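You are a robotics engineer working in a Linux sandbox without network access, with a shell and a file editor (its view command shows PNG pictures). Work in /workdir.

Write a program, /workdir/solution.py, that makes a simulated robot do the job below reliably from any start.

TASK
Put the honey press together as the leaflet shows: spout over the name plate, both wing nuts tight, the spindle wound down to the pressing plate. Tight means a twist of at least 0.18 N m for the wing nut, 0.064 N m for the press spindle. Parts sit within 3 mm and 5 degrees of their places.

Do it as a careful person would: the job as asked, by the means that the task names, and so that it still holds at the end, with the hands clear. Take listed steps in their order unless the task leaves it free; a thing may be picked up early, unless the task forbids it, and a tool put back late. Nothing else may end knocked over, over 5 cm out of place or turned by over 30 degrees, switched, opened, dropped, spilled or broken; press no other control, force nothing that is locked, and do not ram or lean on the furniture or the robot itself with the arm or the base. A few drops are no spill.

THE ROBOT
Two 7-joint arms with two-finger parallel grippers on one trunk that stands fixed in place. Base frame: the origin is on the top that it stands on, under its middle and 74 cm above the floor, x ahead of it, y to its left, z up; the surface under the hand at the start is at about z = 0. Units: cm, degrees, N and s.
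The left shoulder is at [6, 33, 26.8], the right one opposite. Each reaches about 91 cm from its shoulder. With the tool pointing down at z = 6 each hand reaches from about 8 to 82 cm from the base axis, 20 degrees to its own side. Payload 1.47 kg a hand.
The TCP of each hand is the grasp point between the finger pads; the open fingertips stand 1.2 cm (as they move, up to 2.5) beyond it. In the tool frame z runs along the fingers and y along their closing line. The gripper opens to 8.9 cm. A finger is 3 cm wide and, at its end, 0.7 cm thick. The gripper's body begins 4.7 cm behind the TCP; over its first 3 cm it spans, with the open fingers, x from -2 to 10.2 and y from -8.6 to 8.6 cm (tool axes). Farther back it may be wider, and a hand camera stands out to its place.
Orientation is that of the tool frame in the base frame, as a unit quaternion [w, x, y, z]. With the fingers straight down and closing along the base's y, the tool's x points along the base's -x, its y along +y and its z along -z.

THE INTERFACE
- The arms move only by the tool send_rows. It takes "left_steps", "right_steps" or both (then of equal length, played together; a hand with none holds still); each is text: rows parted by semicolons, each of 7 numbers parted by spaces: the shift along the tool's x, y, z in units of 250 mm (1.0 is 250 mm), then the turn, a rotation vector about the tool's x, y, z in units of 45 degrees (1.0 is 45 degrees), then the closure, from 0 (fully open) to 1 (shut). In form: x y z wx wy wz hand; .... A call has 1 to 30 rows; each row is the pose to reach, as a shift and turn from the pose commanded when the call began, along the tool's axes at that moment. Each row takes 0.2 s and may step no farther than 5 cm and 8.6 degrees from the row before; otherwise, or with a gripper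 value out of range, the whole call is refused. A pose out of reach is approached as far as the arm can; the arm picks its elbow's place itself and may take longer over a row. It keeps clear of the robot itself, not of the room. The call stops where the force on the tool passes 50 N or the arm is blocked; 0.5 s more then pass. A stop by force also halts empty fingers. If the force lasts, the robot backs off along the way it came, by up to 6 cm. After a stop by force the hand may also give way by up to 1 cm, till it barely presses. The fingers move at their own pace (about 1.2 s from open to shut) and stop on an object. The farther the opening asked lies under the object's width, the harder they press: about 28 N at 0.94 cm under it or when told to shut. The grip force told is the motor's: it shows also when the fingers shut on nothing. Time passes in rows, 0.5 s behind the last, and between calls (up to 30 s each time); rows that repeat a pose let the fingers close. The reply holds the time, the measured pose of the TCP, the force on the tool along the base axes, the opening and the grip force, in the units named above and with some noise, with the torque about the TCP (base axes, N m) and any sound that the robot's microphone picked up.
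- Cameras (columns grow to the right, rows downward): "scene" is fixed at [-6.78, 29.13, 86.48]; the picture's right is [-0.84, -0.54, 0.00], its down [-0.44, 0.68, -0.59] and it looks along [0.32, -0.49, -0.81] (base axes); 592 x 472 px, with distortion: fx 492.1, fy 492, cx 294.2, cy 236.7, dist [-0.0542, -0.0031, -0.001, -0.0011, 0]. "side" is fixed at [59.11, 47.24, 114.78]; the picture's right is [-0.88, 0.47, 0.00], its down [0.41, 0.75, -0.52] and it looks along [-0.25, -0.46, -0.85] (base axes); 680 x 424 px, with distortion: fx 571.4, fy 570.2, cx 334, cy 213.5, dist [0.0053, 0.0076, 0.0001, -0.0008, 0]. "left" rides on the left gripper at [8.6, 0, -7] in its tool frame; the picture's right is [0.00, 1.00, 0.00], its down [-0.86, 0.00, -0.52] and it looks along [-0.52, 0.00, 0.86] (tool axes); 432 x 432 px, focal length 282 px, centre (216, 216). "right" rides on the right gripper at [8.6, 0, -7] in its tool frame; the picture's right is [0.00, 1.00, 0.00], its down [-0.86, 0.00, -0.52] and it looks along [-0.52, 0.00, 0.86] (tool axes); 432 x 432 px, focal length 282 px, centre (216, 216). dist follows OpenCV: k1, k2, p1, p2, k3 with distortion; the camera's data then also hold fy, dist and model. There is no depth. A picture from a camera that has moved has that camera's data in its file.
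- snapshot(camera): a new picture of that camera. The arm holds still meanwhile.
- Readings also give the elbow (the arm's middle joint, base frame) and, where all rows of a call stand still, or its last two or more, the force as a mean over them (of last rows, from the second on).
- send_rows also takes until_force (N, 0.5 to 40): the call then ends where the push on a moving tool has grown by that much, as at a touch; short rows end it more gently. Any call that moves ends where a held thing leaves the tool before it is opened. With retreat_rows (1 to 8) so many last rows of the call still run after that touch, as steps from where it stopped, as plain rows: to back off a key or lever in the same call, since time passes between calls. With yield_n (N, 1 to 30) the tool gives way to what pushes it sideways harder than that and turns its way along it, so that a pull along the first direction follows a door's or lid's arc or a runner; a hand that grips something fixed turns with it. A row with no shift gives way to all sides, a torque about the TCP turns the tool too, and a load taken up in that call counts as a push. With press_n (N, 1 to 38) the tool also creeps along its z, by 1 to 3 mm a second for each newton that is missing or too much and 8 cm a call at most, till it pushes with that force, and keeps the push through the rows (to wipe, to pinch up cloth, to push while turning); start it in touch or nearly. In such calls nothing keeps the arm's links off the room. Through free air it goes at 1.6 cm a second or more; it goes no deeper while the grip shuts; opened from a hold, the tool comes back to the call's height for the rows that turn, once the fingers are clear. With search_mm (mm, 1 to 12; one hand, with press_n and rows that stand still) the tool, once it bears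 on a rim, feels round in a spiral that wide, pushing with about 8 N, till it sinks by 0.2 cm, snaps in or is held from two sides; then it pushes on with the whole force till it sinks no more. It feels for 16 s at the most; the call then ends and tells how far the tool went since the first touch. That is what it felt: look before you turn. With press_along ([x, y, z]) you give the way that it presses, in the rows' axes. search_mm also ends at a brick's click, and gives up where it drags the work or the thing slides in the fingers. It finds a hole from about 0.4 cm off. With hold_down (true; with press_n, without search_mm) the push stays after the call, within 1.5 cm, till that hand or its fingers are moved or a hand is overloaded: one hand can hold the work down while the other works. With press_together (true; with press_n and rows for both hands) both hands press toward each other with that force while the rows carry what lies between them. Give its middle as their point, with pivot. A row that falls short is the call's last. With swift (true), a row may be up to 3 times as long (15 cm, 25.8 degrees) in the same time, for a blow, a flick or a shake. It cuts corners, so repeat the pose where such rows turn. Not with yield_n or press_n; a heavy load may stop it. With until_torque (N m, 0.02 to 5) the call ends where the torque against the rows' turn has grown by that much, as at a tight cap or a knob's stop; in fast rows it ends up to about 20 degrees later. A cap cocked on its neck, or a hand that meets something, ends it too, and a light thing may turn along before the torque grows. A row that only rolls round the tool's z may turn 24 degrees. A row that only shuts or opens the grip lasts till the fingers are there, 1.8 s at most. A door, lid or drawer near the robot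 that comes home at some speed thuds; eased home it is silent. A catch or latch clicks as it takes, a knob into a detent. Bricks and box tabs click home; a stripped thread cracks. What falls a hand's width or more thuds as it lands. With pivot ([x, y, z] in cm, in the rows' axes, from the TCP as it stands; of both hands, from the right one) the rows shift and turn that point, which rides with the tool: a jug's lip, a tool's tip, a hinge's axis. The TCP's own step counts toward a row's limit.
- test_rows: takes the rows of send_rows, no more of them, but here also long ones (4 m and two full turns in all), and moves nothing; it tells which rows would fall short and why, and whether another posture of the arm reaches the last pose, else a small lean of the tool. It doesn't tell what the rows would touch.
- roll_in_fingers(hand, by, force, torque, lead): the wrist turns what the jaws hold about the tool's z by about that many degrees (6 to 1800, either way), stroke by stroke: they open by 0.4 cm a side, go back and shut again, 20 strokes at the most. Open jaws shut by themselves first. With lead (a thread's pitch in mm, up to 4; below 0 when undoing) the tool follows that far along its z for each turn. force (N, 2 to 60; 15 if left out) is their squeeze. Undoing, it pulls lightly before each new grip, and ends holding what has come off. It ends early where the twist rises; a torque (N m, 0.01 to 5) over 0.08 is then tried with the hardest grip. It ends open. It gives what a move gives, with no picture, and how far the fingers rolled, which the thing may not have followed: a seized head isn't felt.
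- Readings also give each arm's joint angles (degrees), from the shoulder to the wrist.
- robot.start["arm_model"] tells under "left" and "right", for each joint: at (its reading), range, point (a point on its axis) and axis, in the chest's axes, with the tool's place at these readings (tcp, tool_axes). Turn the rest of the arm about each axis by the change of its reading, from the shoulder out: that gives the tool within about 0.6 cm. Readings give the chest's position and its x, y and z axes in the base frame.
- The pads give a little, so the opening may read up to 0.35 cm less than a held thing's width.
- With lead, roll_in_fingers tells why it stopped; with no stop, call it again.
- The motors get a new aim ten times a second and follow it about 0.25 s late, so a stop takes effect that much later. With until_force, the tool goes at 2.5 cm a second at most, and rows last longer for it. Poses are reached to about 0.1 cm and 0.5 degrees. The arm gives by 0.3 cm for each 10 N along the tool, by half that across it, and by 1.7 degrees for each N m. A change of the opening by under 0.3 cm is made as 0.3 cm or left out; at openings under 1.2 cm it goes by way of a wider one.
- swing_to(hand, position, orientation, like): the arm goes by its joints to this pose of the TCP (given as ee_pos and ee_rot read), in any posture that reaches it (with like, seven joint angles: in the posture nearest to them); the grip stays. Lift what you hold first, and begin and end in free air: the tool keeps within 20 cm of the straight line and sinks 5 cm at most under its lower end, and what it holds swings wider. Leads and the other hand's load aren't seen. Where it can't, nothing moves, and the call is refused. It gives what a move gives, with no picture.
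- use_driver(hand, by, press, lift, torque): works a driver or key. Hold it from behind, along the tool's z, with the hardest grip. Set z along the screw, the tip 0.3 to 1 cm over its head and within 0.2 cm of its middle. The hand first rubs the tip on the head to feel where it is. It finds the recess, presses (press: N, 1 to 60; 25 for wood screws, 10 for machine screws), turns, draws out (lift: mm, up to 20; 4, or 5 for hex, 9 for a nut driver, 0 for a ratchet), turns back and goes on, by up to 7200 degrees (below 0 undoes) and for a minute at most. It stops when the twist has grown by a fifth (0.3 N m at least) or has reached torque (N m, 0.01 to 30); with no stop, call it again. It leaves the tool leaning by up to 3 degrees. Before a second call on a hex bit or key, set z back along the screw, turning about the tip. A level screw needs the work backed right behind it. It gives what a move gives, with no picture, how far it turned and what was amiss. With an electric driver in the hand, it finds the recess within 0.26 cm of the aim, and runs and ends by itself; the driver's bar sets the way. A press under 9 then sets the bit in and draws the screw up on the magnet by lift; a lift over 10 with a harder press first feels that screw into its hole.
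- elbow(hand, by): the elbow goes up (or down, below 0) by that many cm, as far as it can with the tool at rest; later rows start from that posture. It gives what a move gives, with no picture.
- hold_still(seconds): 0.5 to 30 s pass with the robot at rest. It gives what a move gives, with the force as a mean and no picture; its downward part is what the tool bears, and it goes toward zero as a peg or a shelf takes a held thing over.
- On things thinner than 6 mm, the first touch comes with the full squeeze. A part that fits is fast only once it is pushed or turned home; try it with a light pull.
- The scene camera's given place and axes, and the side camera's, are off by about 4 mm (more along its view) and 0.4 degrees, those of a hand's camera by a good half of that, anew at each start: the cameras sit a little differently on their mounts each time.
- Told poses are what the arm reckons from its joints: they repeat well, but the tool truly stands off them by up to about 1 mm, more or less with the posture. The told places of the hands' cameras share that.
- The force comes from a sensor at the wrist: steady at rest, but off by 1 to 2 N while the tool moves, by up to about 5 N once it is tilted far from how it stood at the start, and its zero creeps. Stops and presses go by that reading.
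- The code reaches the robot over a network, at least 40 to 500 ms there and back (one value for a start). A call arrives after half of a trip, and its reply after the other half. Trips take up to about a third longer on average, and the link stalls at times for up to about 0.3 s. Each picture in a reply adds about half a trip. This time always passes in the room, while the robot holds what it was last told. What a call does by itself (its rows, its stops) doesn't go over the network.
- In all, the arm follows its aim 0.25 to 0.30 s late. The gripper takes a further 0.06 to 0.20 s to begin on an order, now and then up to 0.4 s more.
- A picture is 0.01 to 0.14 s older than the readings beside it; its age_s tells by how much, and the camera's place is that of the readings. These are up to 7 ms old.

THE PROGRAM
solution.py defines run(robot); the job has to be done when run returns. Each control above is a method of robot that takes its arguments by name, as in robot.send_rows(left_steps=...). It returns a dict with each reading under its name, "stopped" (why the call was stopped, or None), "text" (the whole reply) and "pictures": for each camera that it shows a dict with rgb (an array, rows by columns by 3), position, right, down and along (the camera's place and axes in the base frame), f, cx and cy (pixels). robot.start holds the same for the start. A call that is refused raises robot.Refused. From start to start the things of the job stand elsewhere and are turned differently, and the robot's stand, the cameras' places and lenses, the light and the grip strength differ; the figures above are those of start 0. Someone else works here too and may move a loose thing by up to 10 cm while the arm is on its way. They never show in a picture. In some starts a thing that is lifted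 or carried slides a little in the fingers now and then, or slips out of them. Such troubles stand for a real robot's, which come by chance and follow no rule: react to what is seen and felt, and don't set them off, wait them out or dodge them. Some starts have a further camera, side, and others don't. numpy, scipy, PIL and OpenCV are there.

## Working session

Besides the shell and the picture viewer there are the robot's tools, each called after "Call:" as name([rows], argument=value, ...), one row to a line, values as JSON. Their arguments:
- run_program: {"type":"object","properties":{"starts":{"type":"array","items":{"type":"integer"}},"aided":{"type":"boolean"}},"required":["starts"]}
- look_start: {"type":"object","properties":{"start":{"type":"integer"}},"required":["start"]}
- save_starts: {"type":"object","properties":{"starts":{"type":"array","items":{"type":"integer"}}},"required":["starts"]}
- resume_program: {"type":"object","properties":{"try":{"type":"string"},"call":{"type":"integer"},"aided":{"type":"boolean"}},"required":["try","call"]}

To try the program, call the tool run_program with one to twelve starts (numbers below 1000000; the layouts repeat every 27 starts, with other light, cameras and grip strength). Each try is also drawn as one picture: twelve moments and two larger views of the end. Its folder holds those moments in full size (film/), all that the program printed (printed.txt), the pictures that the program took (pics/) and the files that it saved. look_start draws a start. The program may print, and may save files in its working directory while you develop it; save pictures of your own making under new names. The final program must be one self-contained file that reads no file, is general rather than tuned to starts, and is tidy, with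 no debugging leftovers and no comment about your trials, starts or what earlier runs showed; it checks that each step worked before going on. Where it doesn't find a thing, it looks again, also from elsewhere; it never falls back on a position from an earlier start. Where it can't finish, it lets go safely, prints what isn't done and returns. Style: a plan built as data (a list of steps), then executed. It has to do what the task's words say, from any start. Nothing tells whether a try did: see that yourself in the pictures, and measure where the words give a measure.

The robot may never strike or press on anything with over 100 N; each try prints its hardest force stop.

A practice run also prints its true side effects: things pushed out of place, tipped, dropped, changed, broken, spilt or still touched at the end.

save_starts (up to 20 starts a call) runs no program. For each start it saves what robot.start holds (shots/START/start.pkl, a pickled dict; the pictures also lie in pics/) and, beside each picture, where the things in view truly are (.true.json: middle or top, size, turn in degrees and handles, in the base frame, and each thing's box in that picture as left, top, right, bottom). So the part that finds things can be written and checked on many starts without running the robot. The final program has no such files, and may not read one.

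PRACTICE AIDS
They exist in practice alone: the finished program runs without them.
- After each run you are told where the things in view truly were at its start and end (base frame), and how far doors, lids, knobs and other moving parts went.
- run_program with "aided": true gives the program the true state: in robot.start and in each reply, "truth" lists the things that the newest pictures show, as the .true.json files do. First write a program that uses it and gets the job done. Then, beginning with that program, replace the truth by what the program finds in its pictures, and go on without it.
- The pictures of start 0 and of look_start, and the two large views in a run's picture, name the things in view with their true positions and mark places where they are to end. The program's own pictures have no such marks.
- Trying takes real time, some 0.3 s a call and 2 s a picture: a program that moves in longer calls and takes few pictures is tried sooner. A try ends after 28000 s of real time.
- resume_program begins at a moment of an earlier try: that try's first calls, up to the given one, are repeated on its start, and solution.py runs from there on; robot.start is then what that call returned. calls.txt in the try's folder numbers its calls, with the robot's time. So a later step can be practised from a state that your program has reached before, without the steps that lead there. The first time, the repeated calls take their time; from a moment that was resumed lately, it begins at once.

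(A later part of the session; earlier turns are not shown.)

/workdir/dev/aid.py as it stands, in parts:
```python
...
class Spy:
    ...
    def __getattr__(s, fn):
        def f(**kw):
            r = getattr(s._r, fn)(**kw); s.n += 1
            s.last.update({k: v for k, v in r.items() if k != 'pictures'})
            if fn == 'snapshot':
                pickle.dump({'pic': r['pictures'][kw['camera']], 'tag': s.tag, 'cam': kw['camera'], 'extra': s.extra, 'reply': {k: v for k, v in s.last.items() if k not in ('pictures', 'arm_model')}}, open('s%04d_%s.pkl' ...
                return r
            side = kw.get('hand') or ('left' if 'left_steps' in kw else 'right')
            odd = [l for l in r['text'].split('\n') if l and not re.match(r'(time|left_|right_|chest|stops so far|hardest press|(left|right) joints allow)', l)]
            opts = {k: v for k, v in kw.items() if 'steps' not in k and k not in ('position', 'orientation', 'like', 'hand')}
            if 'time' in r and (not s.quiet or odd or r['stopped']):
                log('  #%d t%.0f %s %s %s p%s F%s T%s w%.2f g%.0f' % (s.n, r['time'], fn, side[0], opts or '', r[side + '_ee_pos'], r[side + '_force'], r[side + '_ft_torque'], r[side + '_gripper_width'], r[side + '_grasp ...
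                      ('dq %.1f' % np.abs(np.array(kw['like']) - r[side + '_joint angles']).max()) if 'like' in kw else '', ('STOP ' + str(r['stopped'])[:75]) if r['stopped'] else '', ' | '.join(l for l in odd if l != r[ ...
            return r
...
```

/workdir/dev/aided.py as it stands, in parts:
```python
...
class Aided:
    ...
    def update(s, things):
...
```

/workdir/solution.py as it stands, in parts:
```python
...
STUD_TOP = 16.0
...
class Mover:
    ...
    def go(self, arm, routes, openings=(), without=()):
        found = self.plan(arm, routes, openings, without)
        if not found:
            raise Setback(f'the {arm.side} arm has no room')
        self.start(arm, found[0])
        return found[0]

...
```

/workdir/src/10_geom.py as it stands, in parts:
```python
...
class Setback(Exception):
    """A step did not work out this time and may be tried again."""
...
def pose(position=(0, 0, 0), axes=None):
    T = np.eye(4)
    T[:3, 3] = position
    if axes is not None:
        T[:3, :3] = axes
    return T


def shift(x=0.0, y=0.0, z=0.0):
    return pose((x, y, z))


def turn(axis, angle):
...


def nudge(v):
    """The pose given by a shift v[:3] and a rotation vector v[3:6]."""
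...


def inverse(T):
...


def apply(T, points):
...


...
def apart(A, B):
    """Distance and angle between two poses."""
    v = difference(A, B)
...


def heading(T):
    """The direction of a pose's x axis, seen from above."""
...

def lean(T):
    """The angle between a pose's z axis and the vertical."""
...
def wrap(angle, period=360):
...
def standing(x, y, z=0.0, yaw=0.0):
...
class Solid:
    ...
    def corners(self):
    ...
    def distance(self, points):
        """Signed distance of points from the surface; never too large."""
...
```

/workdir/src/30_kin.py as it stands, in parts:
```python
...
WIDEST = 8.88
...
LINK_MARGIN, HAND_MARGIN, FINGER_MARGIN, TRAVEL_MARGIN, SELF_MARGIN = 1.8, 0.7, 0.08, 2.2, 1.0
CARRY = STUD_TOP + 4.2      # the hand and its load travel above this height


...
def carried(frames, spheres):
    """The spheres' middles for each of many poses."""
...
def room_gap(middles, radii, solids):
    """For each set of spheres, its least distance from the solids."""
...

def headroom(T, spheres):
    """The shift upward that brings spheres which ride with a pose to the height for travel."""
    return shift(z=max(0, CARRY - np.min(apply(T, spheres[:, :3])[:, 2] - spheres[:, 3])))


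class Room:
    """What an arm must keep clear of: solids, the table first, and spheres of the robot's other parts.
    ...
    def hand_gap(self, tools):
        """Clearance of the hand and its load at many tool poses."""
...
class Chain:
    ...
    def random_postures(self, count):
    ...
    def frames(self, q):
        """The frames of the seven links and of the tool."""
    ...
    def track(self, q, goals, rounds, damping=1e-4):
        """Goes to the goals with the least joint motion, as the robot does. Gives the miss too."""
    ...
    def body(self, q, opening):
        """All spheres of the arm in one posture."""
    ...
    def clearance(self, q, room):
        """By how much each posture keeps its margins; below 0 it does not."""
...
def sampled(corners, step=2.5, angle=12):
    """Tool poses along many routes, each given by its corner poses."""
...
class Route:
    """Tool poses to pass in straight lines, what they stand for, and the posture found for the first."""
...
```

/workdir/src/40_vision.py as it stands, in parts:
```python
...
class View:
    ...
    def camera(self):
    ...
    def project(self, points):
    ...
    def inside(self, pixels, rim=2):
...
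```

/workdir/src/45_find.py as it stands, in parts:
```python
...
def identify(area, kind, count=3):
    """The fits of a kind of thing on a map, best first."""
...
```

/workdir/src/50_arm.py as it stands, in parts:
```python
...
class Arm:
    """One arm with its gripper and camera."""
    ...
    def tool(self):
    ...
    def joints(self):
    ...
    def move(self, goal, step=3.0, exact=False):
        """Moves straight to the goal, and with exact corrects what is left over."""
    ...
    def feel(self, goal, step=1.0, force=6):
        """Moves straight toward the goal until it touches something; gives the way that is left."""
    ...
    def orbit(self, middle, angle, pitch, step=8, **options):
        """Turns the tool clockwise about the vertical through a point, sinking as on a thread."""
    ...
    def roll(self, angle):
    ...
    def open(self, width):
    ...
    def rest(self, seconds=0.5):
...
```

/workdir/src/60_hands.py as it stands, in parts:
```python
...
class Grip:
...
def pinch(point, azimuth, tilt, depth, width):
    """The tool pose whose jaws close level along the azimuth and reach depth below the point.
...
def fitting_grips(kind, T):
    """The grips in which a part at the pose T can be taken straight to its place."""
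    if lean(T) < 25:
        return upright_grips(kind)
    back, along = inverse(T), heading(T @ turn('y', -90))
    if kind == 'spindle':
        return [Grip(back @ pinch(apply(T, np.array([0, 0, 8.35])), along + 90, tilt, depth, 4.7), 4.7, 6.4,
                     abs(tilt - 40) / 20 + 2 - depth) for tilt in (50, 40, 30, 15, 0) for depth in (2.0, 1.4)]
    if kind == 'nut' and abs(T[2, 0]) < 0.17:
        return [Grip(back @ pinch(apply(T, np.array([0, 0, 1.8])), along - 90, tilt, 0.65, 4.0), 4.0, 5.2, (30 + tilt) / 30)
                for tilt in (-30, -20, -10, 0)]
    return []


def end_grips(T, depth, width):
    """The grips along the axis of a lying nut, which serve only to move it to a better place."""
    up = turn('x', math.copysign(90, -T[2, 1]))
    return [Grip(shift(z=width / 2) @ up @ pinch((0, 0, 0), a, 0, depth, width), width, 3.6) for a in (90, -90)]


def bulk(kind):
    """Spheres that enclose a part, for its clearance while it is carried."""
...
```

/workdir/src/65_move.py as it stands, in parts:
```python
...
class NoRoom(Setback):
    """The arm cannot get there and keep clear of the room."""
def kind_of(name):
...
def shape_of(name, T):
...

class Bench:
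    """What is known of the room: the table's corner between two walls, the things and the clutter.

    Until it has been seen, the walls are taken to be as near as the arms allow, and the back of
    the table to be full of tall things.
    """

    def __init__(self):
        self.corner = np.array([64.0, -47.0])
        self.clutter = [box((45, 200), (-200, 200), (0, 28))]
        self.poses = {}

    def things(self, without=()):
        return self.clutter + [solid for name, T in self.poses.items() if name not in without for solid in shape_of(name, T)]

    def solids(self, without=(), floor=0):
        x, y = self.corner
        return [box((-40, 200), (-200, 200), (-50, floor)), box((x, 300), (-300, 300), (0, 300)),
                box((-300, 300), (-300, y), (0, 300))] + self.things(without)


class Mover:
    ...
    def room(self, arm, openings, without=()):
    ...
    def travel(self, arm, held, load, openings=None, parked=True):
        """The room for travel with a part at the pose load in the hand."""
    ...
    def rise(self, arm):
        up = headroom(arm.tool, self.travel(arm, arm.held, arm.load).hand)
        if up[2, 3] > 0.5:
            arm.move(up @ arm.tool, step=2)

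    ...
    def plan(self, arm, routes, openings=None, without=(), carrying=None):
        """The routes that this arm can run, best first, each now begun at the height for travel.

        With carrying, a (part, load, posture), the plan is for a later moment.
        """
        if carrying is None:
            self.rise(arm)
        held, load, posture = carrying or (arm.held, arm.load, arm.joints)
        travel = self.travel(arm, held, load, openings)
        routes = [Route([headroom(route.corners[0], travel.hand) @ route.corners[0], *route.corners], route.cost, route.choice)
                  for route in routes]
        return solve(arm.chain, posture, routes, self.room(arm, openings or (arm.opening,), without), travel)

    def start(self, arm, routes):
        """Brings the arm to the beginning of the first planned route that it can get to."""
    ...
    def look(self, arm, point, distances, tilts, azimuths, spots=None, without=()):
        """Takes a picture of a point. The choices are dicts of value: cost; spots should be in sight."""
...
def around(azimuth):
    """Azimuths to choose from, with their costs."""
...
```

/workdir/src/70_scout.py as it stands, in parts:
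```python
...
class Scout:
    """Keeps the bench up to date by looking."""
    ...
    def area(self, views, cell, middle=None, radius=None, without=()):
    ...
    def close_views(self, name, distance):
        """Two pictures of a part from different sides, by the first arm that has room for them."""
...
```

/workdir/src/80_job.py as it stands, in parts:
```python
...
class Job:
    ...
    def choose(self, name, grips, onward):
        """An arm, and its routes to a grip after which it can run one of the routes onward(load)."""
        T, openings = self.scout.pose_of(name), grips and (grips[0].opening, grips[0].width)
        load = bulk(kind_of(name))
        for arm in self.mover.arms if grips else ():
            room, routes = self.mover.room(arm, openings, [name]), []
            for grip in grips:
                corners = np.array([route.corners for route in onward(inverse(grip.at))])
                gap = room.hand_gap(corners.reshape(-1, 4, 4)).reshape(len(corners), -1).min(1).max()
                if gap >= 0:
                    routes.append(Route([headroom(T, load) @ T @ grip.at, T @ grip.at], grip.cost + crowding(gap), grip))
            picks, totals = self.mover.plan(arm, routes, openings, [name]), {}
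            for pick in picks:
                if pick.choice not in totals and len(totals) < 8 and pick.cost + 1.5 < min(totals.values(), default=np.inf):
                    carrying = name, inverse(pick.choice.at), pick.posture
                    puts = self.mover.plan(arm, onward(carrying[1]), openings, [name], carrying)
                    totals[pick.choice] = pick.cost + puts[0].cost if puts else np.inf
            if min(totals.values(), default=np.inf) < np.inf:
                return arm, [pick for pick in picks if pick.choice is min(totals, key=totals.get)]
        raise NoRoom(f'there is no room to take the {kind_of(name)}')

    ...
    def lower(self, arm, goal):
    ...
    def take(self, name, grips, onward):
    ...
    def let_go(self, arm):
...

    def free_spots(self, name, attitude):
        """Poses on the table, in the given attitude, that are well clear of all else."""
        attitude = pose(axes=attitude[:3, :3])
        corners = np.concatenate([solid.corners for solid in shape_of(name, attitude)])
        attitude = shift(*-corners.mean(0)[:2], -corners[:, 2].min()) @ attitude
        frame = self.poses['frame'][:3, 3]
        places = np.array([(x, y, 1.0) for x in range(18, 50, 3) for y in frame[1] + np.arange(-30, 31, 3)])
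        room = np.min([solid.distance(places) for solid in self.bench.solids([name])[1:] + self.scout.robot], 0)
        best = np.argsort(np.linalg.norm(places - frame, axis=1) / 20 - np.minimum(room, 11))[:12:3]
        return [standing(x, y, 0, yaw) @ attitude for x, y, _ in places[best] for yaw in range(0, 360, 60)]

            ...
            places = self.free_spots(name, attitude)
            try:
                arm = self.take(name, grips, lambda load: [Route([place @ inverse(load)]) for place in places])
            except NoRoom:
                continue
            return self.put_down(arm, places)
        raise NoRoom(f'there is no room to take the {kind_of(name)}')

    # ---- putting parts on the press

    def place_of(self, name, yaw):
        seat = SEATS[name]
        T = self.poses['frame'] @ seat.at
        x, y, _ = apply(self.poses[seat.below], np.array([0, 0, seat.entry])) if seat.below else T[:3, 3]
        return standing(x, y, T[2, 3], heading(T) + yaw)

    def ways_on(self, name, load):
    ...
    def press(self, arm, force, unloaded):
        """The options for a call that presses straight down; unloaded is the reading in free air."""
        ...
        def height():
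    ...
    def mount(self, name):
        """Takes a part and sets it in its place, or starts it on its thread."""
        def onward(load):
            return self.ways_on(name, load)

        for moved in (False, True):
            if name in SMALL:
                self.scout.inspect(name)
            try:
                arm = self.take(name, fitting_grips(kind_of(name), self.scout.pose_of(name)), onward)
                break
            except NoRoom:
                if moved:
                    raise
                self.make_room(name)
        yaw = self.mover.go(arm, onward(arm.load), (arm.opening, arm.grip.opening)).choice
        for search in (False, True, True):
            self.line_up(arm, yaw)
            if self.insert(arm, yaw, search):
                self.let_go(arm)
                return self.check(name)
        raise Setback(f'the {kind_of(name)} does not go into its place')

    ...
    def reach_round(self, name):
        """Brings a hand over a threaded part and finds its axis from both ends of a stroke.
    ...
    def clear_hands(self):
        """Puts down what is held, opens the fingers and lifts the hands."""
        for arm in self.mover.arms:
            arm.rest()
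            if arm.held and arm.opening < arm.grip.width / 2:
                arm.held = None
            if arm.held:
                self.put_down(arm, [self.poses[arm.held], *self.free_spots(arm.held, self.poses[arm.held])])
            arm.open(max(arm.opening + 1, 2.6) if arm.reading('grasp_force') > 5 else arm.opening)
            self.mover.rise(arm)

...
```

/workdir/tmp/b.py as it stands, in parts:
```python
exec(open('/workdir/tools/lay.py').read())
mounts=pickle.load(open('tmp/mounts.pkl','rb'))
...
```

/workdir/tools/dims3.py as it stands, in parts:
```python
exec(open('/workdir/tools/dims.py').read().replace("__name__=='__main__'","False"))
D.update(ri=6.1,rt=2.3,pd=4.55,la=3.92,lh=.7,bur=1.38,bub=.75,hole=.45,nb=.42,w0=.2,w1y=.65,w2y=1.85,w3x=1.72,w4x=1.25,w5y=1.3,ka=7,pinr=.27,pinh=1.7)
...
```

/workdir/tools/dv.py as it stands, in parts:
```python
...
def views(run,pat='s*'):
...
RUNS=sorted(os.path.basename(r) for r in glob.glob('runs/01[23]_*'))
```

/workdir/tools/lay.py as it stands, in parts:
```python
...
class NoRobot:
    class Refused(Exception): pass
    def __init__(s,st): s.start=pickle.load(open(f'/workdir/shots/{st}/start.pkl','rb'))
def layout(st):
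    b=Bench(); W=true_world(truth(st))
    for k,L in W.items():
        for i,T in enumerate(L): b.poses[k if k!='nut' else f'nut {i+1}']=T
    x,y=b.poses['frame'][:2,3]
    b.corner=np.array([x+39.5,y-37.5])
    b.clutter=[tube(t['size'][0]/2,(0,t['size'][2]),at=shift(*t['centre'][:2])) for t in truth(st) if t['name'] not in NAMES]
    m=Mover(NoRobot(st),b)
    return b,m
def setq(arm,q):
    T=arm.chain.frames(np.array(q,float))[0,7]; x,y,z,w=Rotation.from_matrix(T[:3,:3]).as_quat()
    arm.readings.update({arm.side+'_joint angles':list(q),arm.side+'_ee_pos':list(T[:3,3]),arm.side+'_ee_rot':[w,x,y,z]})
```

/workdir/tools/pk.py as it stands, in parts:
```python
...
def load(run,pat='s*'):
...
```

```bash
cd /workdir && cat > tools/fake.py <<'E'
# kinematic dry run of the whole job on a layout (no vision, no contact)
exec(open('/workdir/tools/lay.py').read())
import time
class Fake:
    class Refused(Exception): pass
    def __init__(s,st):
        s.start=pickle.load(open(f'/workdir/shots/{st}/start.pkl','rb')); s.r={k:v for k,v in s.start.items() if k.startswith(('left_','right_'))}; s.n=0; s.job=None; s.worst=9; s.swings=0
    def arm(s,side): return s.job.mover.arms[side=='left']
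    def setq(s,side,q):
        T=s.arm(side).chain.frames(q)[0,7]; x,y,z,w=Rotation.from_matrix(T[:3,:3]).as_quat()
        s.r.update({side+'_joint angles':list(q),side+'_ee_pos':list(T[:3,3]),side+'_ee_rot':[w,x,y,z]})
    def reply(s): s.n+=1; return dict(s.r,stopped=None)
    def watch(s,side,q):
        a=s.arm(side); B=a.chain.body(q,s.r[side+'_gripper_width']); B=B[len(a.chain.spheres[0]):]
        g=room_gap(B[None,:,:3],B[:,3],s.true.solids()[1:3]+shape_of('leaflet',s.true.poses['leaflet'])+s.true.clutter)[0]
        if g<s.worst: s.worst=g; s.where=s.step
    def send_rows(s,**kw):
        side='left' if 'left_steps' in kw else 'right'; a=s.arm(side); q=a.joints[None]; T0=a.tool; prev=T0
        for row in kw[side+'_steps'].split(';'):
            v=np.array(row.split(),float); T=T0@nudge(np.r_[v[:3]*25,v[3:6]*45]); d,an=apart(prev,T); prev=T
            assert d<=5 and (an<=8.6 or (an<=24 and not v[:5].any())),(d,an)
            q,miss=a.chain.track(q,T[None],3); q=np.clip(q,*a.chain.limits); s.watch(side,q[0])
        s.setq(side,q[0]); w=WIDEST*(1-v[6]); s.r[side+'_gripper_width']=w if w>0.01 else s.width
        return s.reply()
    def swing_to(s,hand,like,**kw):
        for q in np.linspace(s.arm(hand).joints,like,12): s.watch(hand,q)
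        s.setq(hand,np.array(like)); s.swings+=1; return s.reply()
    def hold_still(s,**kw): return s.reply()
class V:
    def __init__(s,arm): s.arm=arm
Arm.picture=lambda s: V(s)
Scout.refit=lambda s,name,*a,**k: s.poses[name]
Scout.refit_press=Scout.in_hand=lambda s,*a,**k: None
Scout.inspect=lambda s,name: s.close_views(name,18 if kind_of(name)=='nut' else 22)
def insert(s,arm,yaw,search):
    arm.move(s.place_of(arm.held,yaw)@inverse(arm.load))
    if SEATS[arm.held].thread: arm.orbit((arm.tool@arm.load)[:3,3],FIRST_TURN,0,5)
    return True
Job.insert=insert
def wind(s,name):
    arm,last=s.reach_round(name); T=s.poses[name]; arm.orbit(T[:3,3],wrap(heading(T)-last-90)+90,0); arm.roll(-180); T[2,3]=SEATS[name].thread.end; s.mover.rise(arm); s.scout.close_views(name,20)
Job.wind=wind
_clasp=Job.clasp
def clasp(s,arm,name,grip):
    arm.robot.width=grip.width; arm.robot.out.append('%s%s%d'%(name[0]+name[-1],arm.side[0].upper(),180-lean(arm.tool))+('(w%.1f)'%grip.width if name[0]=='n' and grip.width<3 else '')); _clasp(s,arm,name,grip)
Job.clasp=clasp
def put_down(s,arm,places):
    route=s.mover.go(arm,[Route([T@inverse(arm.load)]) for T in places],(arm.opening,arm.grip.opening)); arm.move(route.corners[-1]); arm.robot.out.append('ASIDE'); s.let_go(arm)
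Job.put_down=put_down
def dry(st,verbose=False):
    r=Fake(st); job=r.job=Job(r); r.true,_=layout(st); r.out=[]; t0=time.time(); r.step='prepare'
    for a in job.mover.arms: r.setq(a.side,a.joints); a.rest()
    try:
        for a in job.mover.arms: a.move(shift(z=max(0,38-a.tool[2,3]))@a.tool)
        arm=job.mover.arms[0]; n=0
        for x,y,az in STATIONS:
            with contextlib.suppress(NoRoom):
                job.mover.look(arm,(x,max(y,job.bench.corner[1]+15),0),{52:0,46:1},{24:0,12:.7},around(az)); n+=1
                job.bench.corner=r.true.corner.copy()
        job.poses['frame']=F=r.true.poses['frame']
        for az in (-90,0,90,180):
            with contextlib.suppress(NoRoom): job.mover.look(arm,apply(F,np.array([0,0,4])),{30:0,35:1},{0:0,10:1},around(az)); n+=10
        r.out.append('views%d'%n); job.poses.update({k:v.copy() for k,v in r.true.poses.items()}); job.bench.clutter=r.true.clutter; job.scout.calibrated=set(job.mover.arms)
        for step in PLAN[1:]:
            r.step=step.title; t1=time.time()
            getattr(job,step.action.__name__)(*step.parts)
            if verbose: print(step.title,'%.1fs'%(time.time()-t1),r.n,arm.joints)
    except Setback as e: r.out.append('FAIL %s: %s'%(r.step,e))
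    print(st,'%.0fs calls %d swings %d gap %.1f(%s)'%(time.time()-t0,r.n,r.swings,r.worst,r.where[-12:]),' '.join(r.out),flush=True)
    return job
if __name__=='__main__':
    for st in map(int,sys.argv[1:]): dry(st,len(sys.argv)==2)
E
OMP_NUM_THREADS=1 timeout 550 python3 tools/fake.py 0
```

```text
set the drip pan in the frame, spout over the name plate 1.1s 50 [  2.19 -23.17  37.46 146.39  17.28  53.65 -63.1 ]
stand the basket in the pan 2.6s 74 [-36.81 -55.02  62.54 139.97  47.85  78.7   88.78]
lay the pressing plate in the basket 1.1s 95 [  0.6  -26.8   35.94 140.5   17.31  62.84 -64.59]
put the cross bar on the posts 0.7s 115 [-36.42 -52.16  53.4  129.59  39.37  88.38  46.82]
0 9s calls 140 swings 9 gap 3.3(t in the pan) views46 pnR14 btR0 peR0 brR0 n1R0(w2.2) ASIDE FAIL start the first wing nut: there is no room to take the nut
```

```bash
cd /workdir && cat > tmp/b.py <<'E'
__name__='x'
exec(open('/workdir/tools/fake.py').read())
job=dry(0); name='nut 1'; T=job.poses[name]; print(T)
arm=job.mover.arms[0]
for g in fitting_grips('nut',T):
    op=(g.opening,g.width); room=job.mover.room(arm,op,[name])
    C=np.array([r.corners for r in job.ways_on(name,inverse(g.at))])
    print('pick gap',room.hand_gap((T@g.at)[None]),'tilt',180-lean(C[0,0]),room.hand_gap(C.reshape(-1,4,4)).reshape(len(C),-1).min(1))
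    print([(r.choice,round(r.cost,1)) for r in job.mover.plan(arm,job.ways_on(name,inverse(g.at)),op,[name],(name,inverse(g.at),arm.joints))][:5])
E
OMP_NUM_THREADS=1 python3 tmp/b.py
```

```text
0 9s calls 140 swings 9 gap 3.3(t in the pan) views46 pnR14 btR0 peR0 brR0 n1R0(w2.2) ASIDE FAIL start the first wing nut: there is no room to take the nut
[[ 1.   -0.   -0.   30.  ]
 [-0.   -0.   -1.   14.44]
 [ 0.    1.   -0.    0.89]
 [ 0.    0.    0.    1.  ]]
pick gap [0.46] tilt 60.00000293131727 [0.44 0.45 0.44 0.44 0.44 0.47 1.18 0.53 1.28 0.44 0.44 0.44]
[(0, np.float64(3.0)), (0, np.float64(3.0)), (330, np.float64(3.1)), (0, np.float64(3.1)), (0, np.float64(3.1))]
pick gap [1.29] tilt 70.00000293131725 [-1.4  -0.65 -0.65 -0.06 -0.06 -0.06  0.12  0.21  0.14 -0.06 -0.06 -0.06]
[]
pick gap [2.18] tilt 80.00000293131725 [-3.58 -1.55 -1.55 -0.46 -0.17 -0.17 -0.16  0.36 -0.17 -0.17 -0.17 -0.73]
[]
pick gap [1.9] tilt 90.00000293131724 [-4.07 -1.87 -1.87 -0.83  1.04  1.4   1.43  1.69  1.69  1.72 -0.14 -1.1 ]
[]
```

```bash
cd /workdir && cat > tmp/b.py <<'E'
__name__='x'
exec(open('/workdir/tools/fake.py').read())
job=dry(0); name='nut 1'; T=job.poses[name]
arm=job.mover.arms[0]; print(arm.joints, {k:v[:3,3] for k,v in job.poses.items()})
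for g in fitting_grips('nut',T):
    op=(g.opening,g.width); room=job.mover.room(arm,op,[name])
    R=[Route([headroom(T,bulk('nut'))@T@g.at,T@g.at],0,g)]
    print(room.hand_gap(sampled([R[0].corners])[0]))
    print([(r.posture.round(),round(r.cost,1)) for r in job.mover.plan(arm,R,op,[name])][:2])
    q,miss=arm.chain.track(arm.chain.starts,np.tile(T@g.at,(40,1,1)),30,1e-2); q=wrap(q); c=arm.chain.clearance(q,room); k=np.argsort(-c+100*miss)[:2]; print(q[k],miss[k],c[k])
E
OMP_NUM_THREADS=1 python3 tmp/b.py
```

```text
0 8s calls 140 swings 9 gap 3.3(t in the pan) views46 pnR14 btR0 peR0 brR0 n1R0(w2.2) ASIDE FAIL start the first wing nut: there is no room to take the nut
[-47.7  -31.94  96.79 106.29  33.39  72.66  -5.82] {'frame': array([ 33. , -10.5,   0. ]), 'pan': array([ 33. , -10.5,   1.8]), 'basket': array([ 33. , -10.5,   2.2]), 'plate': array([ 33. , -10.5,   7.4]), 'bar': array([ 33. , -10.5,  13.5]), 'nut 1': array([30.  , 14.44,  0.89]), 'nut 2': array([ 38.39, -22.27,   0.9 ]), 'spindle': array([ 18.62, -11.16,   0.51]), 'leaflet': array([61.2, -9.3,  0. ]), 'rest': array([ 46.2, -13.5,   0. ])}
[ 7.74  5.63  3.41  1.25 -0.75 -1.8  -1.62  0.01  0.46  0.46]
[]
[[ 19.14  28.98  44.2  137.09  35.7   -5.3  108.75]
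 [ 90.21  24.6  -27.48 129.32  91.61  22.    71.69]] [0. 0.] [-0.14 -0.14]
[ 9.84  7.73  5.55  3.42  1.42 -0.22 -0.77 -0.54  0.87  1.29]
[]
[[ 27.15  44.67  45.39 100.32 140.95 -32.19  -0.59]
 [ 12.97  61.56  71.36 105.65 106.18 -47.77  23.32]] [0. 0.] [1.29 1.29]
[13.4   9.72  7.59  5.51  3.56  1.86  0.74  0.55  0.9   2.18]
[(array([-44., -45.,  84., 111.,  55.,  75., 115.]), np.float64(2.6)), (array([-45., -50.,  82., 110.,  59.,  79., 113.]), np.float64(2.7))]
[[ 91.87  27.75 -29.53 123.12  38.77  28.3  122.49]
 [ 59.93  23.81   1.96 125.23  10.34  22.48 142.4 ]] [0. 0.] [2.18 2.18]
[13.2  11.28  9.16  7.09  5.12  3.35  1.95  1.27  1.26  1.9 ]
[(array([-57., -20., 112., 105.,  20.,  68., 138.]), np.float64(1.8)), (array([-50., -47.,  89., 103.,  47.,  82., 120.]), np.float64(2.3))]
[[101.1   34.37 -40.6  116.31  33.74  41.4  129.21]
 [-65.18 -45.05 122.69 114.47  50.87  50.16 118.85]] [0. 0.] [1.9 1.9]
```

```bash
cd /workdir && python3 - <<'E'
def sub(f,a,b):
    s=open(f).read(); assert a in s,(f,a); open(f,'w').write(s.replace(a,b))
s=open('src/60_hands.py').read()
a=s.index("    if kind == 'nut' and abs(T[2, 0])"); b=s.index("def end_grips")
s=s[:a]+'''    return span_grips(T, -90, (-30, -20, -10, 0)) if kind == 'nut' else []


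def span_grips(T, side, tilts):
    """The grips across the wings of a lying nut, best with the tool leaning toward the wings."""
    azimuth = heading(T @ turn('y', -90)) + side
    return [Grip(inverse(T) @ pinch(apply(T, np.array([0, 0, 1.8])), azimuth, tilt, 0.65, 4.0), 4.0, 5.2,
                 abs(tilt - tilts[0]) / 30) for tilt in tilts if abs(T[2, 0]) < 0.17]


'''+s[b:]
open('src/60_hands.py','w').write(s)
s=open('src/80_job.py').read()
a=s.index("    def free_spots"); b=s.index("    # ---- putting parts on the press")
s=s[:a]+'''    def free_spots(self, name, attitudes):
        """Poses on the table that are well clear of all else, each with the cost of its attitude."""
        frame = self.poses['frame'][:3, 3]
        places = np.array([(x, y, 1.0) for x in range(18, 50, 3) for y in frame[1] + np.arange(-30, 31, 3)])
        room = np.min([solid.distance(places) for solid in self.bench.solids([name])[1:] + self.scout.robot], 0)
        best = np.argsort(np.linalg.norm(places - frame, axis=1) / 20 - np.minimum(room, 11))[:12:3]
        spots = []
        for rank, attitude in enumerate(pose(axes=T[:3, :3]) for T in attitudes):
            corners = np.concatenate([solid.corners for solid in shape_of(name, attitude)])
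            attitude = shift(*-corners.mean(0)[:2], -corners[:, 2].min()) @ attitude
            spots += [(standing(x, y, 0, yaw) @ attitude, 0.4 * rank) for x, y, _ in places[best] for yaw in range(0, 360, 45)]
        return spots

    def ways_down(self, spots, load):
        return [Route([T @ inverse(load)], cost) for T, cost in spots]

    def put_down(self, arm, spots):
        route = self.mover.go(arm, self.ways_down(spots, arm.load), (arm.opening, arm.grip.opening))
        self.lower(arm, shift(z=1) @ route.corners[-1])
        if arm.feel(shift(z=-0.5) @ route.corners[-1], 0.1, 3) > 1.1:
            raise Setback(f'the {kind_of(arm.held)} does not reach the table')
        self.let_go(arm)

    def make_room(self, name):
        """Moves a part that cannot be taken straight to its place out into the open.

        A lying nut is stood up there if its wings can be got at.
        """
        T = self.poses[name]
        choices = [(fitting_grips(kind_of(name), T), [T])]
        if kind_of(name) == 'nut' and lean(T) > 25:
            side = math.copysign(1, T[2, 1])
            spans = span_grips(T, -90, (-30, -15, 0)) + span_grips(T, 90, (50, 40))
            choices = [(spans, [turn('x', side * angle) for angle in (5, 15, 25)])] \\
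                + [(end_grips(T, *how), [turn('x', side * 90)]) for how in ((0.4, 2.18), (-0.3, 1.2))]
        for grips, attitudes in choices:
            spots = self.free_spots(name, attitudes)
            try:
                arm = self.take(name, grips, lambda load: self.ways_down(spots, load))
            except NoRoom:
                continue
            return self.put_down(arm, spots)
        raise NoRoom(f'there is no room to take the {kind_of(name)}')

'''+s[b:]
open('src/80_job.py','w').write(s)
sub('src/80_job.py','''        for moved in (False, True):
''','''        for moved in range(3):
''')
sub('src/80_job.py','''                if moved:
''','''                if moved == 2:
''')
sub('src/80_job.py',"self.put_down(arm, [self.poses[arm.held], *self.free_spots(arm.held, self.poses[arm.held])])","self.put_down(arm, [(self.poses[arm.held], -3), *self.free_spots(arm.held, [self.poses[arm.held]])])")
sub('tools/fake.py',"""    route=s.mover.go(arm,[Route([T@inverse(arm.load)]) for T in places],(arm.opening,arm.grip.opening)); arm.move(route.corners[-1]); arm.robot.out.append('ASIDE'); s.let_go(arm)""",
"""    route=s.mover.go(arm,s.ways_down(places,arm.load),(arm.opening,arm.grip.opening)); arm.move(route.corners[-1]); n=arm.held; s.let_go(arm); T=s.poses[n]; arm.robot.out.append('ASIDE%.0f'%lean(T))
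    if lean(T)<30: s.poses[n]=standing(*T[:2,3],0,heading(T))""")
E
export OMP_NUM_THREADS=1; (timeout 560 python3 tools/fake.py $(seq 0 2 26) > tmp/d1.txt 2>&1 & timeout 560 python3 tools/fake.py $(seq 1 2 26) > tmp/d2.txt 2>&1; wait); sort -n tmp/d1.txt tmp/d2.txt | cut -c1-250
```

```text
0 27s calls 284 swings 33 gap 3.0(e in the bar) views46 pnR14 btR0 peR0 brR0 n1R0(w2.2) ASIDE90 n1R0 ASIDE25 n1R14 n2R29 seL14 FAIL wind the spindle down to the plate: the right arm has no room
1 18s calls 246 swings 15 gap 3.0(n the basket) views46 pnR0 btR14 peR0 brR0 n1R0 ASIDE25 n1R0 n2R14 seR0 FAIL wind the spindle down to the plate: the right arm has no room
2 20s calls 252 swings 20 gap 1.8(prepare) views46 pnR0 btR15 peR14 brR0 n1R0 ASIDE25 n1R0 n2R0 seR14 FAIL wind the spindle down to the plate: the right arm has no room
3 14s calls 188 swings 17 gap 2.2(prepare) views46 pnR14 btR15 peR0 brR0 n1R0 ASIDE25 n1R0 FAIL start the second wing nut: there is no room to take the nut
4 19s calls 228 swings 17 gap -1.4(prepare) views46 pnR0 btR0 peR0 brR0 n1R0(w2.2) ASIDE90 n1R29 n2R29 FAIL start the spindle in the bar: there is no room to take the spindle
5 11s calls 160 swings 8 gap 0.5(prepare) views46 pnR0 btR0 peR0 brR0 n1R0 FAIL start the second wing nut: there is no room to take the nut
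6 10s calls 119 swings 7 gap -2.1(prepare) views46 pnR0 btR14 peR0 brR0 FAIL start the first wing nut: there is no room to take the nut
7 21s calls 230 swings 18 gap 1.8(e in the bar) views46 pnR15 btR14 peR0 brR0 n1R29 n2R0 seR29 FAIL wind the spindle down to the plate: the right arm has no room
8 19s calls 209 swings 17 gap 0.8(prepare) views46 pnR0 btR0 peR0 brR0 n1R29 n2R19 FAIL start the spindle in the bar: there is no room to take the spindle
9 18s calls 181 swings 10 gap 1.4(rst wing nut) views46 pnR0 btR15 peR0 brR0 n1R39 ASIDE25 n1R14 FAIL start the second wing nut: there is no room to take the nut
10 15s calls 39 swings 6 gap 2.8(prepare) views46 pnR14 FAIL set the drip pan in the frame, spout over the name plate: the right arm has no room
11 20s calls 238 swings 26 gap 2.7(ond wing nut) views46 pnR15 btR14 peR0 brR0 n1R30 n2L30 seR0 FAIL wind the spindle down to the plate: the right arm has no room
12 27s calls 207 swings 33 gap 0.9(rst wing nut) views46 pnR0 btR0 peR0 brR0 n1R0(w2.2) ASIDE90 n1R30 FAIL start the second wing nut: there is no room to take the nut
13 15s calls 120 swings 8 gap 1.5(on the posts) views46 pnR15 btR0 peR0 brR0 FAIL start the first wing nut: there is no room to take the nut
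14 28s calls 268 swings 18 gap 0.9(e name plate) views46 pnR14 btR14 peR0 brR0 n1R0(w1.2) ASIDE90 n1R0 ASIDE25 n1R0 n2R0 seR0 FAIL wind the spindle down to the plate: the right arm has no room
15 25s calls 251 swings 20 gap 2.6(t in the pan) views46 pnR14 btR0 peR0 brR0 n1R0 ASIDE25 n1R0 n2R30 seR0 FAIL wind the spindle down to the plate: the right arm has no room
16 17s calls 224 swings 13 gap 2.0(ond wing nut) views46 pnR0 btR0 peR0 brR0 n1R0(w2.2) ASIDE90 n1R29 n2R0 FAIL start the spindle in the bar: there is no room to take the spindle
17 9s calls 118 swings 6 gap 2.3(on the posts) views46 pnR14 btR15 peR0 brR0 FAIL start the first wing nut: there is no room to take the nut
18 25s calls 287 swings 36 gap 1.2(e in the bar) views46 pnR15 btR0 peR14 brR0 n1L0(w1.2) ASIDE90 n1R0 ASIDE25 n1R14 n2R0 seR14 FAIL wind the spindle down to the plate: the right arm has no room
19 16s calls 38 swings 5 gap 6.4(prepare) views46 pnR15 FAIL set the drip pan in the frame, spout over the name plate: the right arm has no room
20 35s calls 285 swings 37 gap 2.9(ond wing nut) views46 pnR0 btR14 peR0 brR0 n1R0(w2.2) ASIDE90 n1R0 ASIDE25 n1R0 n2L20 seL39 FAIL wind the spindle down to the plate: the right arm has no room
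21 18s calls 245 swings 14 gap 0.7(prepare) views46 pnR14 btR14 peR0 brR0 n1R0(w2.2) ASIDE90 n1R29 n2R30 seR0 FAIL wind the spindle down to the plate: the right arm has no room
22 8s calls 37 swings 4 gap 7.5(prepare) views46 pnR15 FAIL set the drip pan in the frame, spout over the name plate: the right arm has no room
23 20s calls 232 swings 20 gap 2.2(ond wing nut) views46 pnR15 btR29 peR0 brR0 n1R30 n2R0 seR0 FAIL wind the spindle down to the plate: the right arm has no room
24 16s calls 228 swings 15 gap 0.3(prepare) views46 pnR0 btR15 peR0 brR0 n1R29 n2R0 seR0 FAIL wind the spindle down to the plate: the right arm has no room
25 21s calls 250 swings 18 gap 1.4(rst wing nut) views46 pnR15 btR0 peR0 brR0 n1R0(w2.2) ASIDE90 n1R29 n2R30 seR14 FAIL wind the spindle down to the plate: the right arm has no room
26 9s calls 122 swings 10 gap -2.1(prepare) views46 pnR14 btR0 peR15 brR0 FAIL start the first wing nut: there is no room to take the nut
```

```bash
cd /workdir && python3 - <<'E'
def sub(f,a,b):
    s=open(f).read(); assert a in s,(f,a); open(f,'w').write(s.replace(a,b))
sub('src/30_kin.py','''CARRY = STUD_TOP + 4.2      # the hand and its load travel above this height
''','')
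sub('src/30_kin.py','''def headroom(T, spheres):
    """The shift upward that brings spheres which ride with a pose to the height for travel."""
    return shift(z=max(0, CARRY - np.min(apply(T, spheres[:, :3])[:, 2] - spheres[:, 3])))


''','')
sub('src/65_move.py','''    def solids(self, without=(), floor=0):''','''    def headroom(self, T, spheres):
        """The shift upward that brings spheres which ride with a pose to the height for travel."""
        top = max([STUD_TOP + 1.2] + [solid.corners[:, 2].max() for name in self.poses.keys() - {'leaflet'}
                                      for solid in shape_of(name, self.poses[name])])
        return shift(z=max(0, top + 3 - np.min(apply(T, spheres[:, :3])[:, 2] - spheres[:, 3])))

    def solids(self, without=(), floor=0):''')
sub('src/65_move.py',"up = headroom(","up = self.bench.headroom(")
sub('src/65_move.py',"""        routes = [Route([headroom(route.corners[0], travel.hand) @ route.corners[0], *route.corners], route.cost, route.choice)
                  for route in routes]
""","""        height = self.bench.travel_height()
        routes = [Route([lifted(route.corners[0], travel.hand, height), *route.corners], route.cost, route.choice)
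                  for route in routes]
""")
s=open('src/65_move.py').read()
a=s.index("    def headroom(self"); b=s.index("    def solids(self")
s=s[:a]+'''    def travel_height(self):
        """The height above which the hand and its load clear the press."""
        return 3 + max([STUD_TOP + 1.2] + [solid.corners[:, 2].max() for name, T in self.poses.items()
                                           if name != 'leaflet' for solid in shape_of(name, T)])

'''+s[b:]
s=s.replace('''class Bench:''','''def lifted(T, spheres, height):
    """A pose raised, if need be, until the spheres that ride with it are above a height."""
    return shift(z=max(0, height - np.min(apply(T, spheres[:, :3])[:, 2] - spheres[:, 3]))) @ T


class Bench:''')
s=s.replace('''        up = self.bench.headroom(arm.tool, self.travel(arm, arm.held, arm.load).hand)
        if up[2, 3] > 0.5:
            arm.move(up @ arm.tool, step=2)
''','''        up = lifted(arm.tool, self.travel(arm, arm.held, arm.load).hand, self.bench.travel_height())
        if apart(arm.tool, up)[0] > 0.5:
            arm.move(up, step=2)
''')
open('src/65_move.py','w').write(s)
sub('src/80_job.py',"""        load = bulk(kind_of(name))
        for arm""","""        high = lifted(T, bulk(kind_of(name)), self.bench.travel_height())
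        for arm""")
sub('src/80_job.py',"[headroom(T, load) @ T @ grip.at, T @ grip.at]","[high @ grip.at, T @ grip.at]")
sub('tmp/b.py',open('tmp/b.py').read(),'''exec(open('/workdir/tools/lay.py').read())
mounts=pickle.load(open('tmp/mounts.pkl','rb')); OUT={}
for run in RUNS:
    st=int(run.split('start')[1])%27
    V=views(run); b,m=layout(st); sc=Scout(m); arm=m.arms[0]; arm.mount=mounts[run]
    for v in V: v.arm=arm
    for name in SMALL:
        k=kind_of(name); c=apply(b.poses[name],np.array([0,0,{'nut':1.1,'spindle':4.6}[k]]))
        C=[v for v in V if v.tag=='close_'+k and v.inside(v.project(c[None]),100)[0] and np.linalg.norm(v.camera[:3,3]-c)<30]
        if not C: continue
        b.poses.pop(name)
        f=identify(sc.area(C,0.15,c,9),k,2); b.poses[name]=OUT[st,name]=f[0].pose
pickle.dump(OUT,open('tmp/fitted.pkl','wb'))
''')
E
python3 tmp/b.py
python3 - <<'E'
def sub(f,a,b):
    s=open(f).read(); assert a in s,(f,a); open(f,'w').write(s.replace(a,b))
sub('/workdir/tools/lay.py',"    x,y=b.poses['frame'][:2,3]\n","    b.poses.update({n:T for (k,n),T in pickle.load(open('/workdir/tmp/fitted.pkl','rb')).items() if k==st})\n    x,y=b.poses['frame'][:2,3]\n")
sub('/workdir/tools/fake.py',"if g<s.worst: s.worst=g; s.where=s.step","if g<s.worst: s.worst=g; s.where=s.step+side[0]+str(s.n)")
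E
cat >> tools/fake.py <<'E'
def why(job,name,grips):
    T=job.poses[name]; high=lifted(T,bulk(kind_of(name)),job.bench.travel_height()); print(name,T[:3,3],'lean %.0f roll %.0f axis %.0f'%(lean(T),np.degrees(np.arcsin(T[2,0])),heading(T@turn('y',-90))))
    for g in grips:
        op=(g.opening,g.width); tools=sampled([[high@g.at,T@g.at]],1)[0]; out=[]
        for arm in job.mover.arms:
            room=job.mover.room(arm,op,[name]); gap=room.hand_gap(tools)
            if arm.side=='right':
                S={'table':room.solids[:1],'wall':room.solids[1:3],'clutter':job.bench.clutter,**{n:shape_of(n,P) for n,P in job.poses.items() if n!=name}}
                d={(n,w):room_gap(carried(tools,sp),sp[:,3],s).min() for n,s in S.items() for w,sp in (('body',room.body),('fing',room.fingers))}
                out.append('tilt %.0f w%.1f gap %.2f '%(180-lean(T@g.at),g.width,gap.min())+' '.join('%s/%s %.2f'%(*k,v) for k,v in d.items() if v<(.7 if k[1]=='body' else .08)))
            if gap.min()>=0:
                q,miss=arm.chain.track(arm.chain.random_postures(200),np.tile(T@g.at,(200,1,1)),30,1e-2); q=wrap(q); c=arm.chain.clearance(q,room); k=np.argmax(c-100*miss)
                out.append('%s ik %.1f n%d plan %d'%(arm.side[0],c[k]-100*miss[k],np.sum((c>0)&(miss<.1)),len(job.mover.plan(arm,[Route([high@g.at,T@g.at])],op,[name]))))
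        print('  ',' | '.join(out))
E
cat > tmp/b.py <<'E'
__name__='x'
exec(open('/workdir/tools/fake.py').read())
for st in map(int,sys.argv[1:]):
    job=dry(st)
    for name in ('nut 1','nut 2','spindle'):
        if name not in job.scout.mounted:
            T=job.poses[name]
            why(job,name,span_grips(T,-90,(-30,0))+span_grips(T,90,(40,))+end_grips(T,.4,2.18)+end_grips(T,-.3,1.2) if name[0]=='n' else fitting_grips('spindle',T)); break
E
export OMP_NUM_THREADS=1; (timeout 560 python3 tmp/b.py 3 5 6 9 4 8 > tmp/d1.txt 2>&1 & timeout 560 python3 tmp/b.py 12 13 17 26 16 > tmp/d2.txt 2>&1; wait); cat tmp/d1.txt tmp/d2.txt | cut -c1-200
```

```text
3 15s calls 187 swings 16 gap 2.2(preparer2) views46 pnR14 btR15 peR0 brR0 n1R0 ASIDE25 n1R0 FAIL start the second wing nut: there is no room to take the nut
nut 2 [ 34.15 -41.1    0.86] lean 88 roll -1 axis 17
   tilt 30 w4.0 gap -0.20 wall/body 0.50
   tilt 0 w4.0 gap -0.97 wall/body -0.27
   tilt 40 w4.0 gap 0.13  | r ik 0.1 n62 plan 0 | l ik -739.7 n0 plan 0
   tilt 2 w2.2 gap -4.60 wall/body -3.90
   tilt 2 w2.2 gap 0.11  | r ik 0.1 n19 plan 0 | l ik -515.8 n0 plan 0
   tilt 2 w1.2 gap -4.74 wall/body -4.04
   tilt 2 w1.2 gap -0.03 wall/body 0.67
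5 11s calls 159 swings 7 gap 0.5(preparer2) views46 pnR0 btR0 peR0 brR0 n1R0 FAIL start the second wing nut: there is no room to take the nut
nut 2 [ 46.25 -11.39   1.7 ] lean 89 roll 0 axis -107
   tilt 30 w4.0 gap -2.25 rest/fing -0.48
   tilt 0 w4.0 gap -1.99 rest/fing -0.42
   tilt 40 w4.0 gap -2.15 rest/fing -0.46
   tilt 1 w2.2 gap -4.45 basket/body -0.87 bar/body 0.32 rest/fing -1.03
   tilt 1 w2.2 gap -4.45 rest/fing -1.03
   tilt 1 w1.2 gap -4.50 basket/body -0.15 bar/body 0.47 rest/fing -1.04
   tilt 1 w1.2 gap -4.50 rest/fing -1.04
6 8s calls 119 swings 7 gap -2.1(preparer2) views46 pnR0 btR14 peR0 brR0 FAIL start the first wing nut: there is no room to take the nut
nut 1 [22.   -9.84  0.9 ] lean 90 roll 0 axis -3
   tilt 30 w4.0 gap -5.00 pan/body 0.39 basket/body -4.30 plate/body -3.05 bar/body -2.56
   tilt 0 w4.0 gap -4.08 basket/body 0.69 plate/body -3.38 bar/body -3.15
   tilt 40 w4.0 gap -5.11 pan/body 0.59 basket/body -2.68 plate/body -3.40 bar/body -4.41
   tilt 0 w2.2 gap -3.40 pan/body -0.13 pan/fing -0.77 basket/body -1.15 plate/body -1.36
   tilt 0 w2.2 gap -3.40 pan/body -0.13 pan/fing -0.77 basket/body -1.15 plate/body -1.36
   tilt 0 w1.2 gap -3.12 pan/body 0.70 pan/fing -0.70 basket/body -1.24 plate/body -0.72
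   tilt 0 w1.2 gap -3.12 pan/body 0.70 pan/fing -0.70 basket/body -1.24 plate/body -0.72
9 12s calls 159 swings 7 gap 1.9(wing nutr122) views46 pnR0 btR15 peR0 brR0 n1R29 FAIL start the second wing nut: there is no room to take the nut
nut 2 [ 20.7  -17.77   0.89] lean 89 roll -0 axis 25
   tilt 30 w4.0 gap -4.04 pan/body -0.48 basket/body -3.34 plate/body -3.03 bar/body -3.17
   tilt 0 w4.0 gap -2.61 basket/body -1.91 plate/body -0.34 bar/body -1.49
   tilt 40 w4.0 gap -4.03 basket/body -2.61 plate/body -2.56 bar/body -3.33
   tilt 1 w2.2 gap -0.88 pan/fing -0.14 basket/body 0.37
   tilt 1 w2.2 gap -0.88 pan/fing -0.14 basket/body 0.37
   tilt 1 w1.2 gap 0.09  | r ik 0.1 n6 plan 0 | l ik 0.1 n116 plan 1
   tilt 1 w1.2 gap 0.09  | r ik 0.1 n5 plan 0 | l ik 0.1 n81 plan 11
4 16s calls 226 swings 15 gap -1.4(preparer2) views46 pnR0 btR0 peR0 brR0 n1R5(w2.2) ASIDE90 n1R29 n2R29 FAIL start the spindle in the bar: there is no room to take the spindle
spindle [ 50.12 -14.05   0.45] lean 75 roll -15 axis 90
   tilt 50 w4.7 gap -3.22 leaflet/body -1.39 leaflet/fing -0.73
   tilt 50 w4.7 gap -1.85 leaflet/body -1.04 leaflet/fing -0.38
   tilt 40 w4.7 gap -3.12 leaflet/body -0.93 leaflet/fing -0.70
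   tilt 40 w4.7 gap -1.75 leaflet/body -0.59 leaflet/fing -0.36
   tilt 30 w4.7 gap -3.07 leaflet/body -0.60 leaflet/fing -0.69
   tilt 30 w4.7 gap -1.69 leaflet/body -0.26 leaflet/fing -0.34
   tilt 15 w4.7 gap -3.08 leaflet/body -0.35 leaflet/fing -0.69
   tilt 15 w4.7 gap -1.71 leaflet/body -0.01 leaflet/fing -0.35
   tilt 0 w4.7 gap -3.21 leaflet/body -0.42 leaflet/fing -0.72
   tilt 0 w4.7 gap -1.83 leaflet/body -0.08 leaflet/fing -0.38
8 15s calls 242 swings 16 gap 0.8(preparer2) views46 pnR0 btR0 peR0 brR0 n1R29 n2R19 seR14
12 25s calls 226 swings 33 gap 0.9(wing nutr135) views46 pnR0 btR0 peR0 brR0 n1R0(w2.2) ASIDE90 n1R0 ASIDE25 n1R0 FAIL start the second wing nut: there is no room to take the nut
nut 2 [ 10.85 -22.41   0.97] lean 89 roll -0 axis -65
   tilt 30 w4.0 gap 2.50  | r ik -3.2 n0 plan 0
   tilt 0 w4.0 gap 3.25  | r ik -0.9 n0 plan 0
   tilt 40 w4.0 gap 3.04  | r ik -3.8 n0 plan 0
   tilt 1 w2.2 gap 3.46  | r ik -2.0 n0 plan 0
   tilt 1 w2.2 gap 2.05  | r ik -0.1 n0 plan 0
   tilt 1 w1.2 gap 4.16  | r ik -1.5 n0 plan 0
   tilt 1 w1.2 gap 2.24  | r ik 0.1 n2 plan 0
13 14s calls 120 swings 8 gap 1.5(he postsr100) views46 pnR15 btR0 peR0 brR0 FAIL start the first wing nut: there is no room to take the nut
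nut 1 [ 19.   -28.06   0.9 ] lean 90 roll 0 axis -178
   tilt 30 w4.0 gap -1.34 pan/fing -0.26
   tilt 0 w4.0 gap 0.52  | r ik -3.3 n0 plan 0
   tilt 40 w4.0 gap -0.53 pan/fing -0.05
   tilt 0 w2.2 gap -1.61 pan/body 0.38 basket/body -0.91 plate/body -0.54
   tilt 0 w2.2 gap -1.61 pan/body 0.38 basket/body -0.91 plate/body -0.54
   tilt 0 w1.2 gap -2.04 pan/body 0.46 basket/body -1.34 plate/body -0.79
   tilt 0 w1.2 gap -2.04 pan/body 0.46 basket/body -1.34 plate/body -0.79
17 9s calls 118 swings 6 gap 2.3(the postsr99) views46 pnR14 btR15 peR0 brR0 FAIL start the first wing nut: there is no room to take the nut
nut 1 [31.3  -5.26  0.92] lean 91 roll -1 axis -6
   tilt 30 w4.0 gap -2.00 frame/body 0.05 bar/body -1.30
   tilt 0 w4.0 gap -2.75 frame/body -1.15 bar/body -2.05
   tilt 40 w4.0 gap -1.17 bar/body -0.47
   tilt 1 w2.2 gap -3.62 frame/body -1.75 basket/body 0.03 bar/body -2.92
   tilt 1 w2.2 gap -1.60 frame/body 0.36 bar/body -0.90
   tilt 1 w1.2 gap -3.14 frame/body -1.39 basket/body 0.55 bar/body -2.44
   tilt 1 w1.2 gap -1.54 frame/body 0.58 bar/body -0.84
26 9s calls 122 swings 10 gap -2.1(preparer2) views46 pnR14 btR0 peR15 brR0 FAIL start the first wing nut: there is no room to take the nut
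nut 1 [ 20.55 -38.66   0.9 ] lean 90 roll 0 axis -18
   tilt 30 w4.0 gap -1.74 frame/body 0.08 bar/body -1.04
   tilt 0 w4.0 gap -1.79 bar/body -1.09
   tilt 40 w4.0 gap -3.79 frame/body -1.30 basket/body 0.58 bar/body -3.09
   tilt 0 w2.2 gap 2.16  | r ik 1.3 n8 plan 0 | l ik -77.2 n0 plan 0
   tilt 0 w2.2 gap 1.06  | r ik 1.1 n6 plan 0 | l ik -77.2 n0 plan 0
   tilt 0 w1.2 gap 2.62  | r ik 1.1 n10 plan 0 | l ik -62.4 n0 plan 0
   tilt 0 w1.2 gap 1.71  | r ik 1.3 n6 plan 0 | l ik -62.4 n0 plan 0
16 15s calls 223 swings 12 gap 2.0(wing nutr184) views46 pnR0 btR0 peR0 brR0 n1R0(w2.2) ASIDE90 n1R29 n2R0 FAIL start the spindle in the bar: there is no room to take the spindle
spindle [ 45.07 -20.58   0.35] lean 69 roll 0 axis 103
   tilt 50 w4.7 gap -4.29 frame/fing 0.03 pan/body -0.44 pan/fing -0.31 basket/body -1.69 plate/body -1.58 bar/body -0.54 nut 2/body 0.00 rest/fing -0.99
   tilt 50 w4.7 gap -3.60 pan/body 0.12 pan/fing -0.46 basket/body -1.50 plate/body -1.56 bar/body -0.64 nut 2/body 0.24 rest/fing -0.82
   tilt 40 w4.7 gap -4.45 frame/fing 0.07 pan/body 0.03 pan/fing -0.23 basket/body -1.47 plate/body -1.44 bar/body -0.35 nut 2/body 0.12 rest/fing -1.03
   tilt 40 w4.7 gap -3.14 pan/body 0.57 pan/fing -0.16 basket/body -1.15 plate/body -1.52 bar/body -0.45 nut 2/body -0.23 rest/fing -0.71
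   tilt 30 w4.7 gap -4.71 pan/body 0.38 pan/fing -0.09 basket/body -1.43 plate/body -1.06 bar/body -0.13 rest/fing -1.10
   tilt 30 w4.7 gap -3.53 pan/fing -0.04 basket/body -1.47 plate/body -1.03 bar/body -0.21 rest/fing -0.80
   tilt 15 w4.7 gap -4.73 basket/body -1.19 plate/body -0.39 bar/body 0.23 rest/fing -1.10
   tilt 15 w4.7 gap -3.69 basket/body -1.28 plate/body -0.21 bar/body 0.20 rest/fing -0.84
   tilt 0 w4.7 gap -4.82 frame/fing 0.03 basket/body -0.29 plate/body 0.50 bar/body 0.60 rest/fing -1.13
   tilt 0 w4.7 gap -4.82 basket/body -0.29 bar/body 0.60 rest/fing -1.13
```

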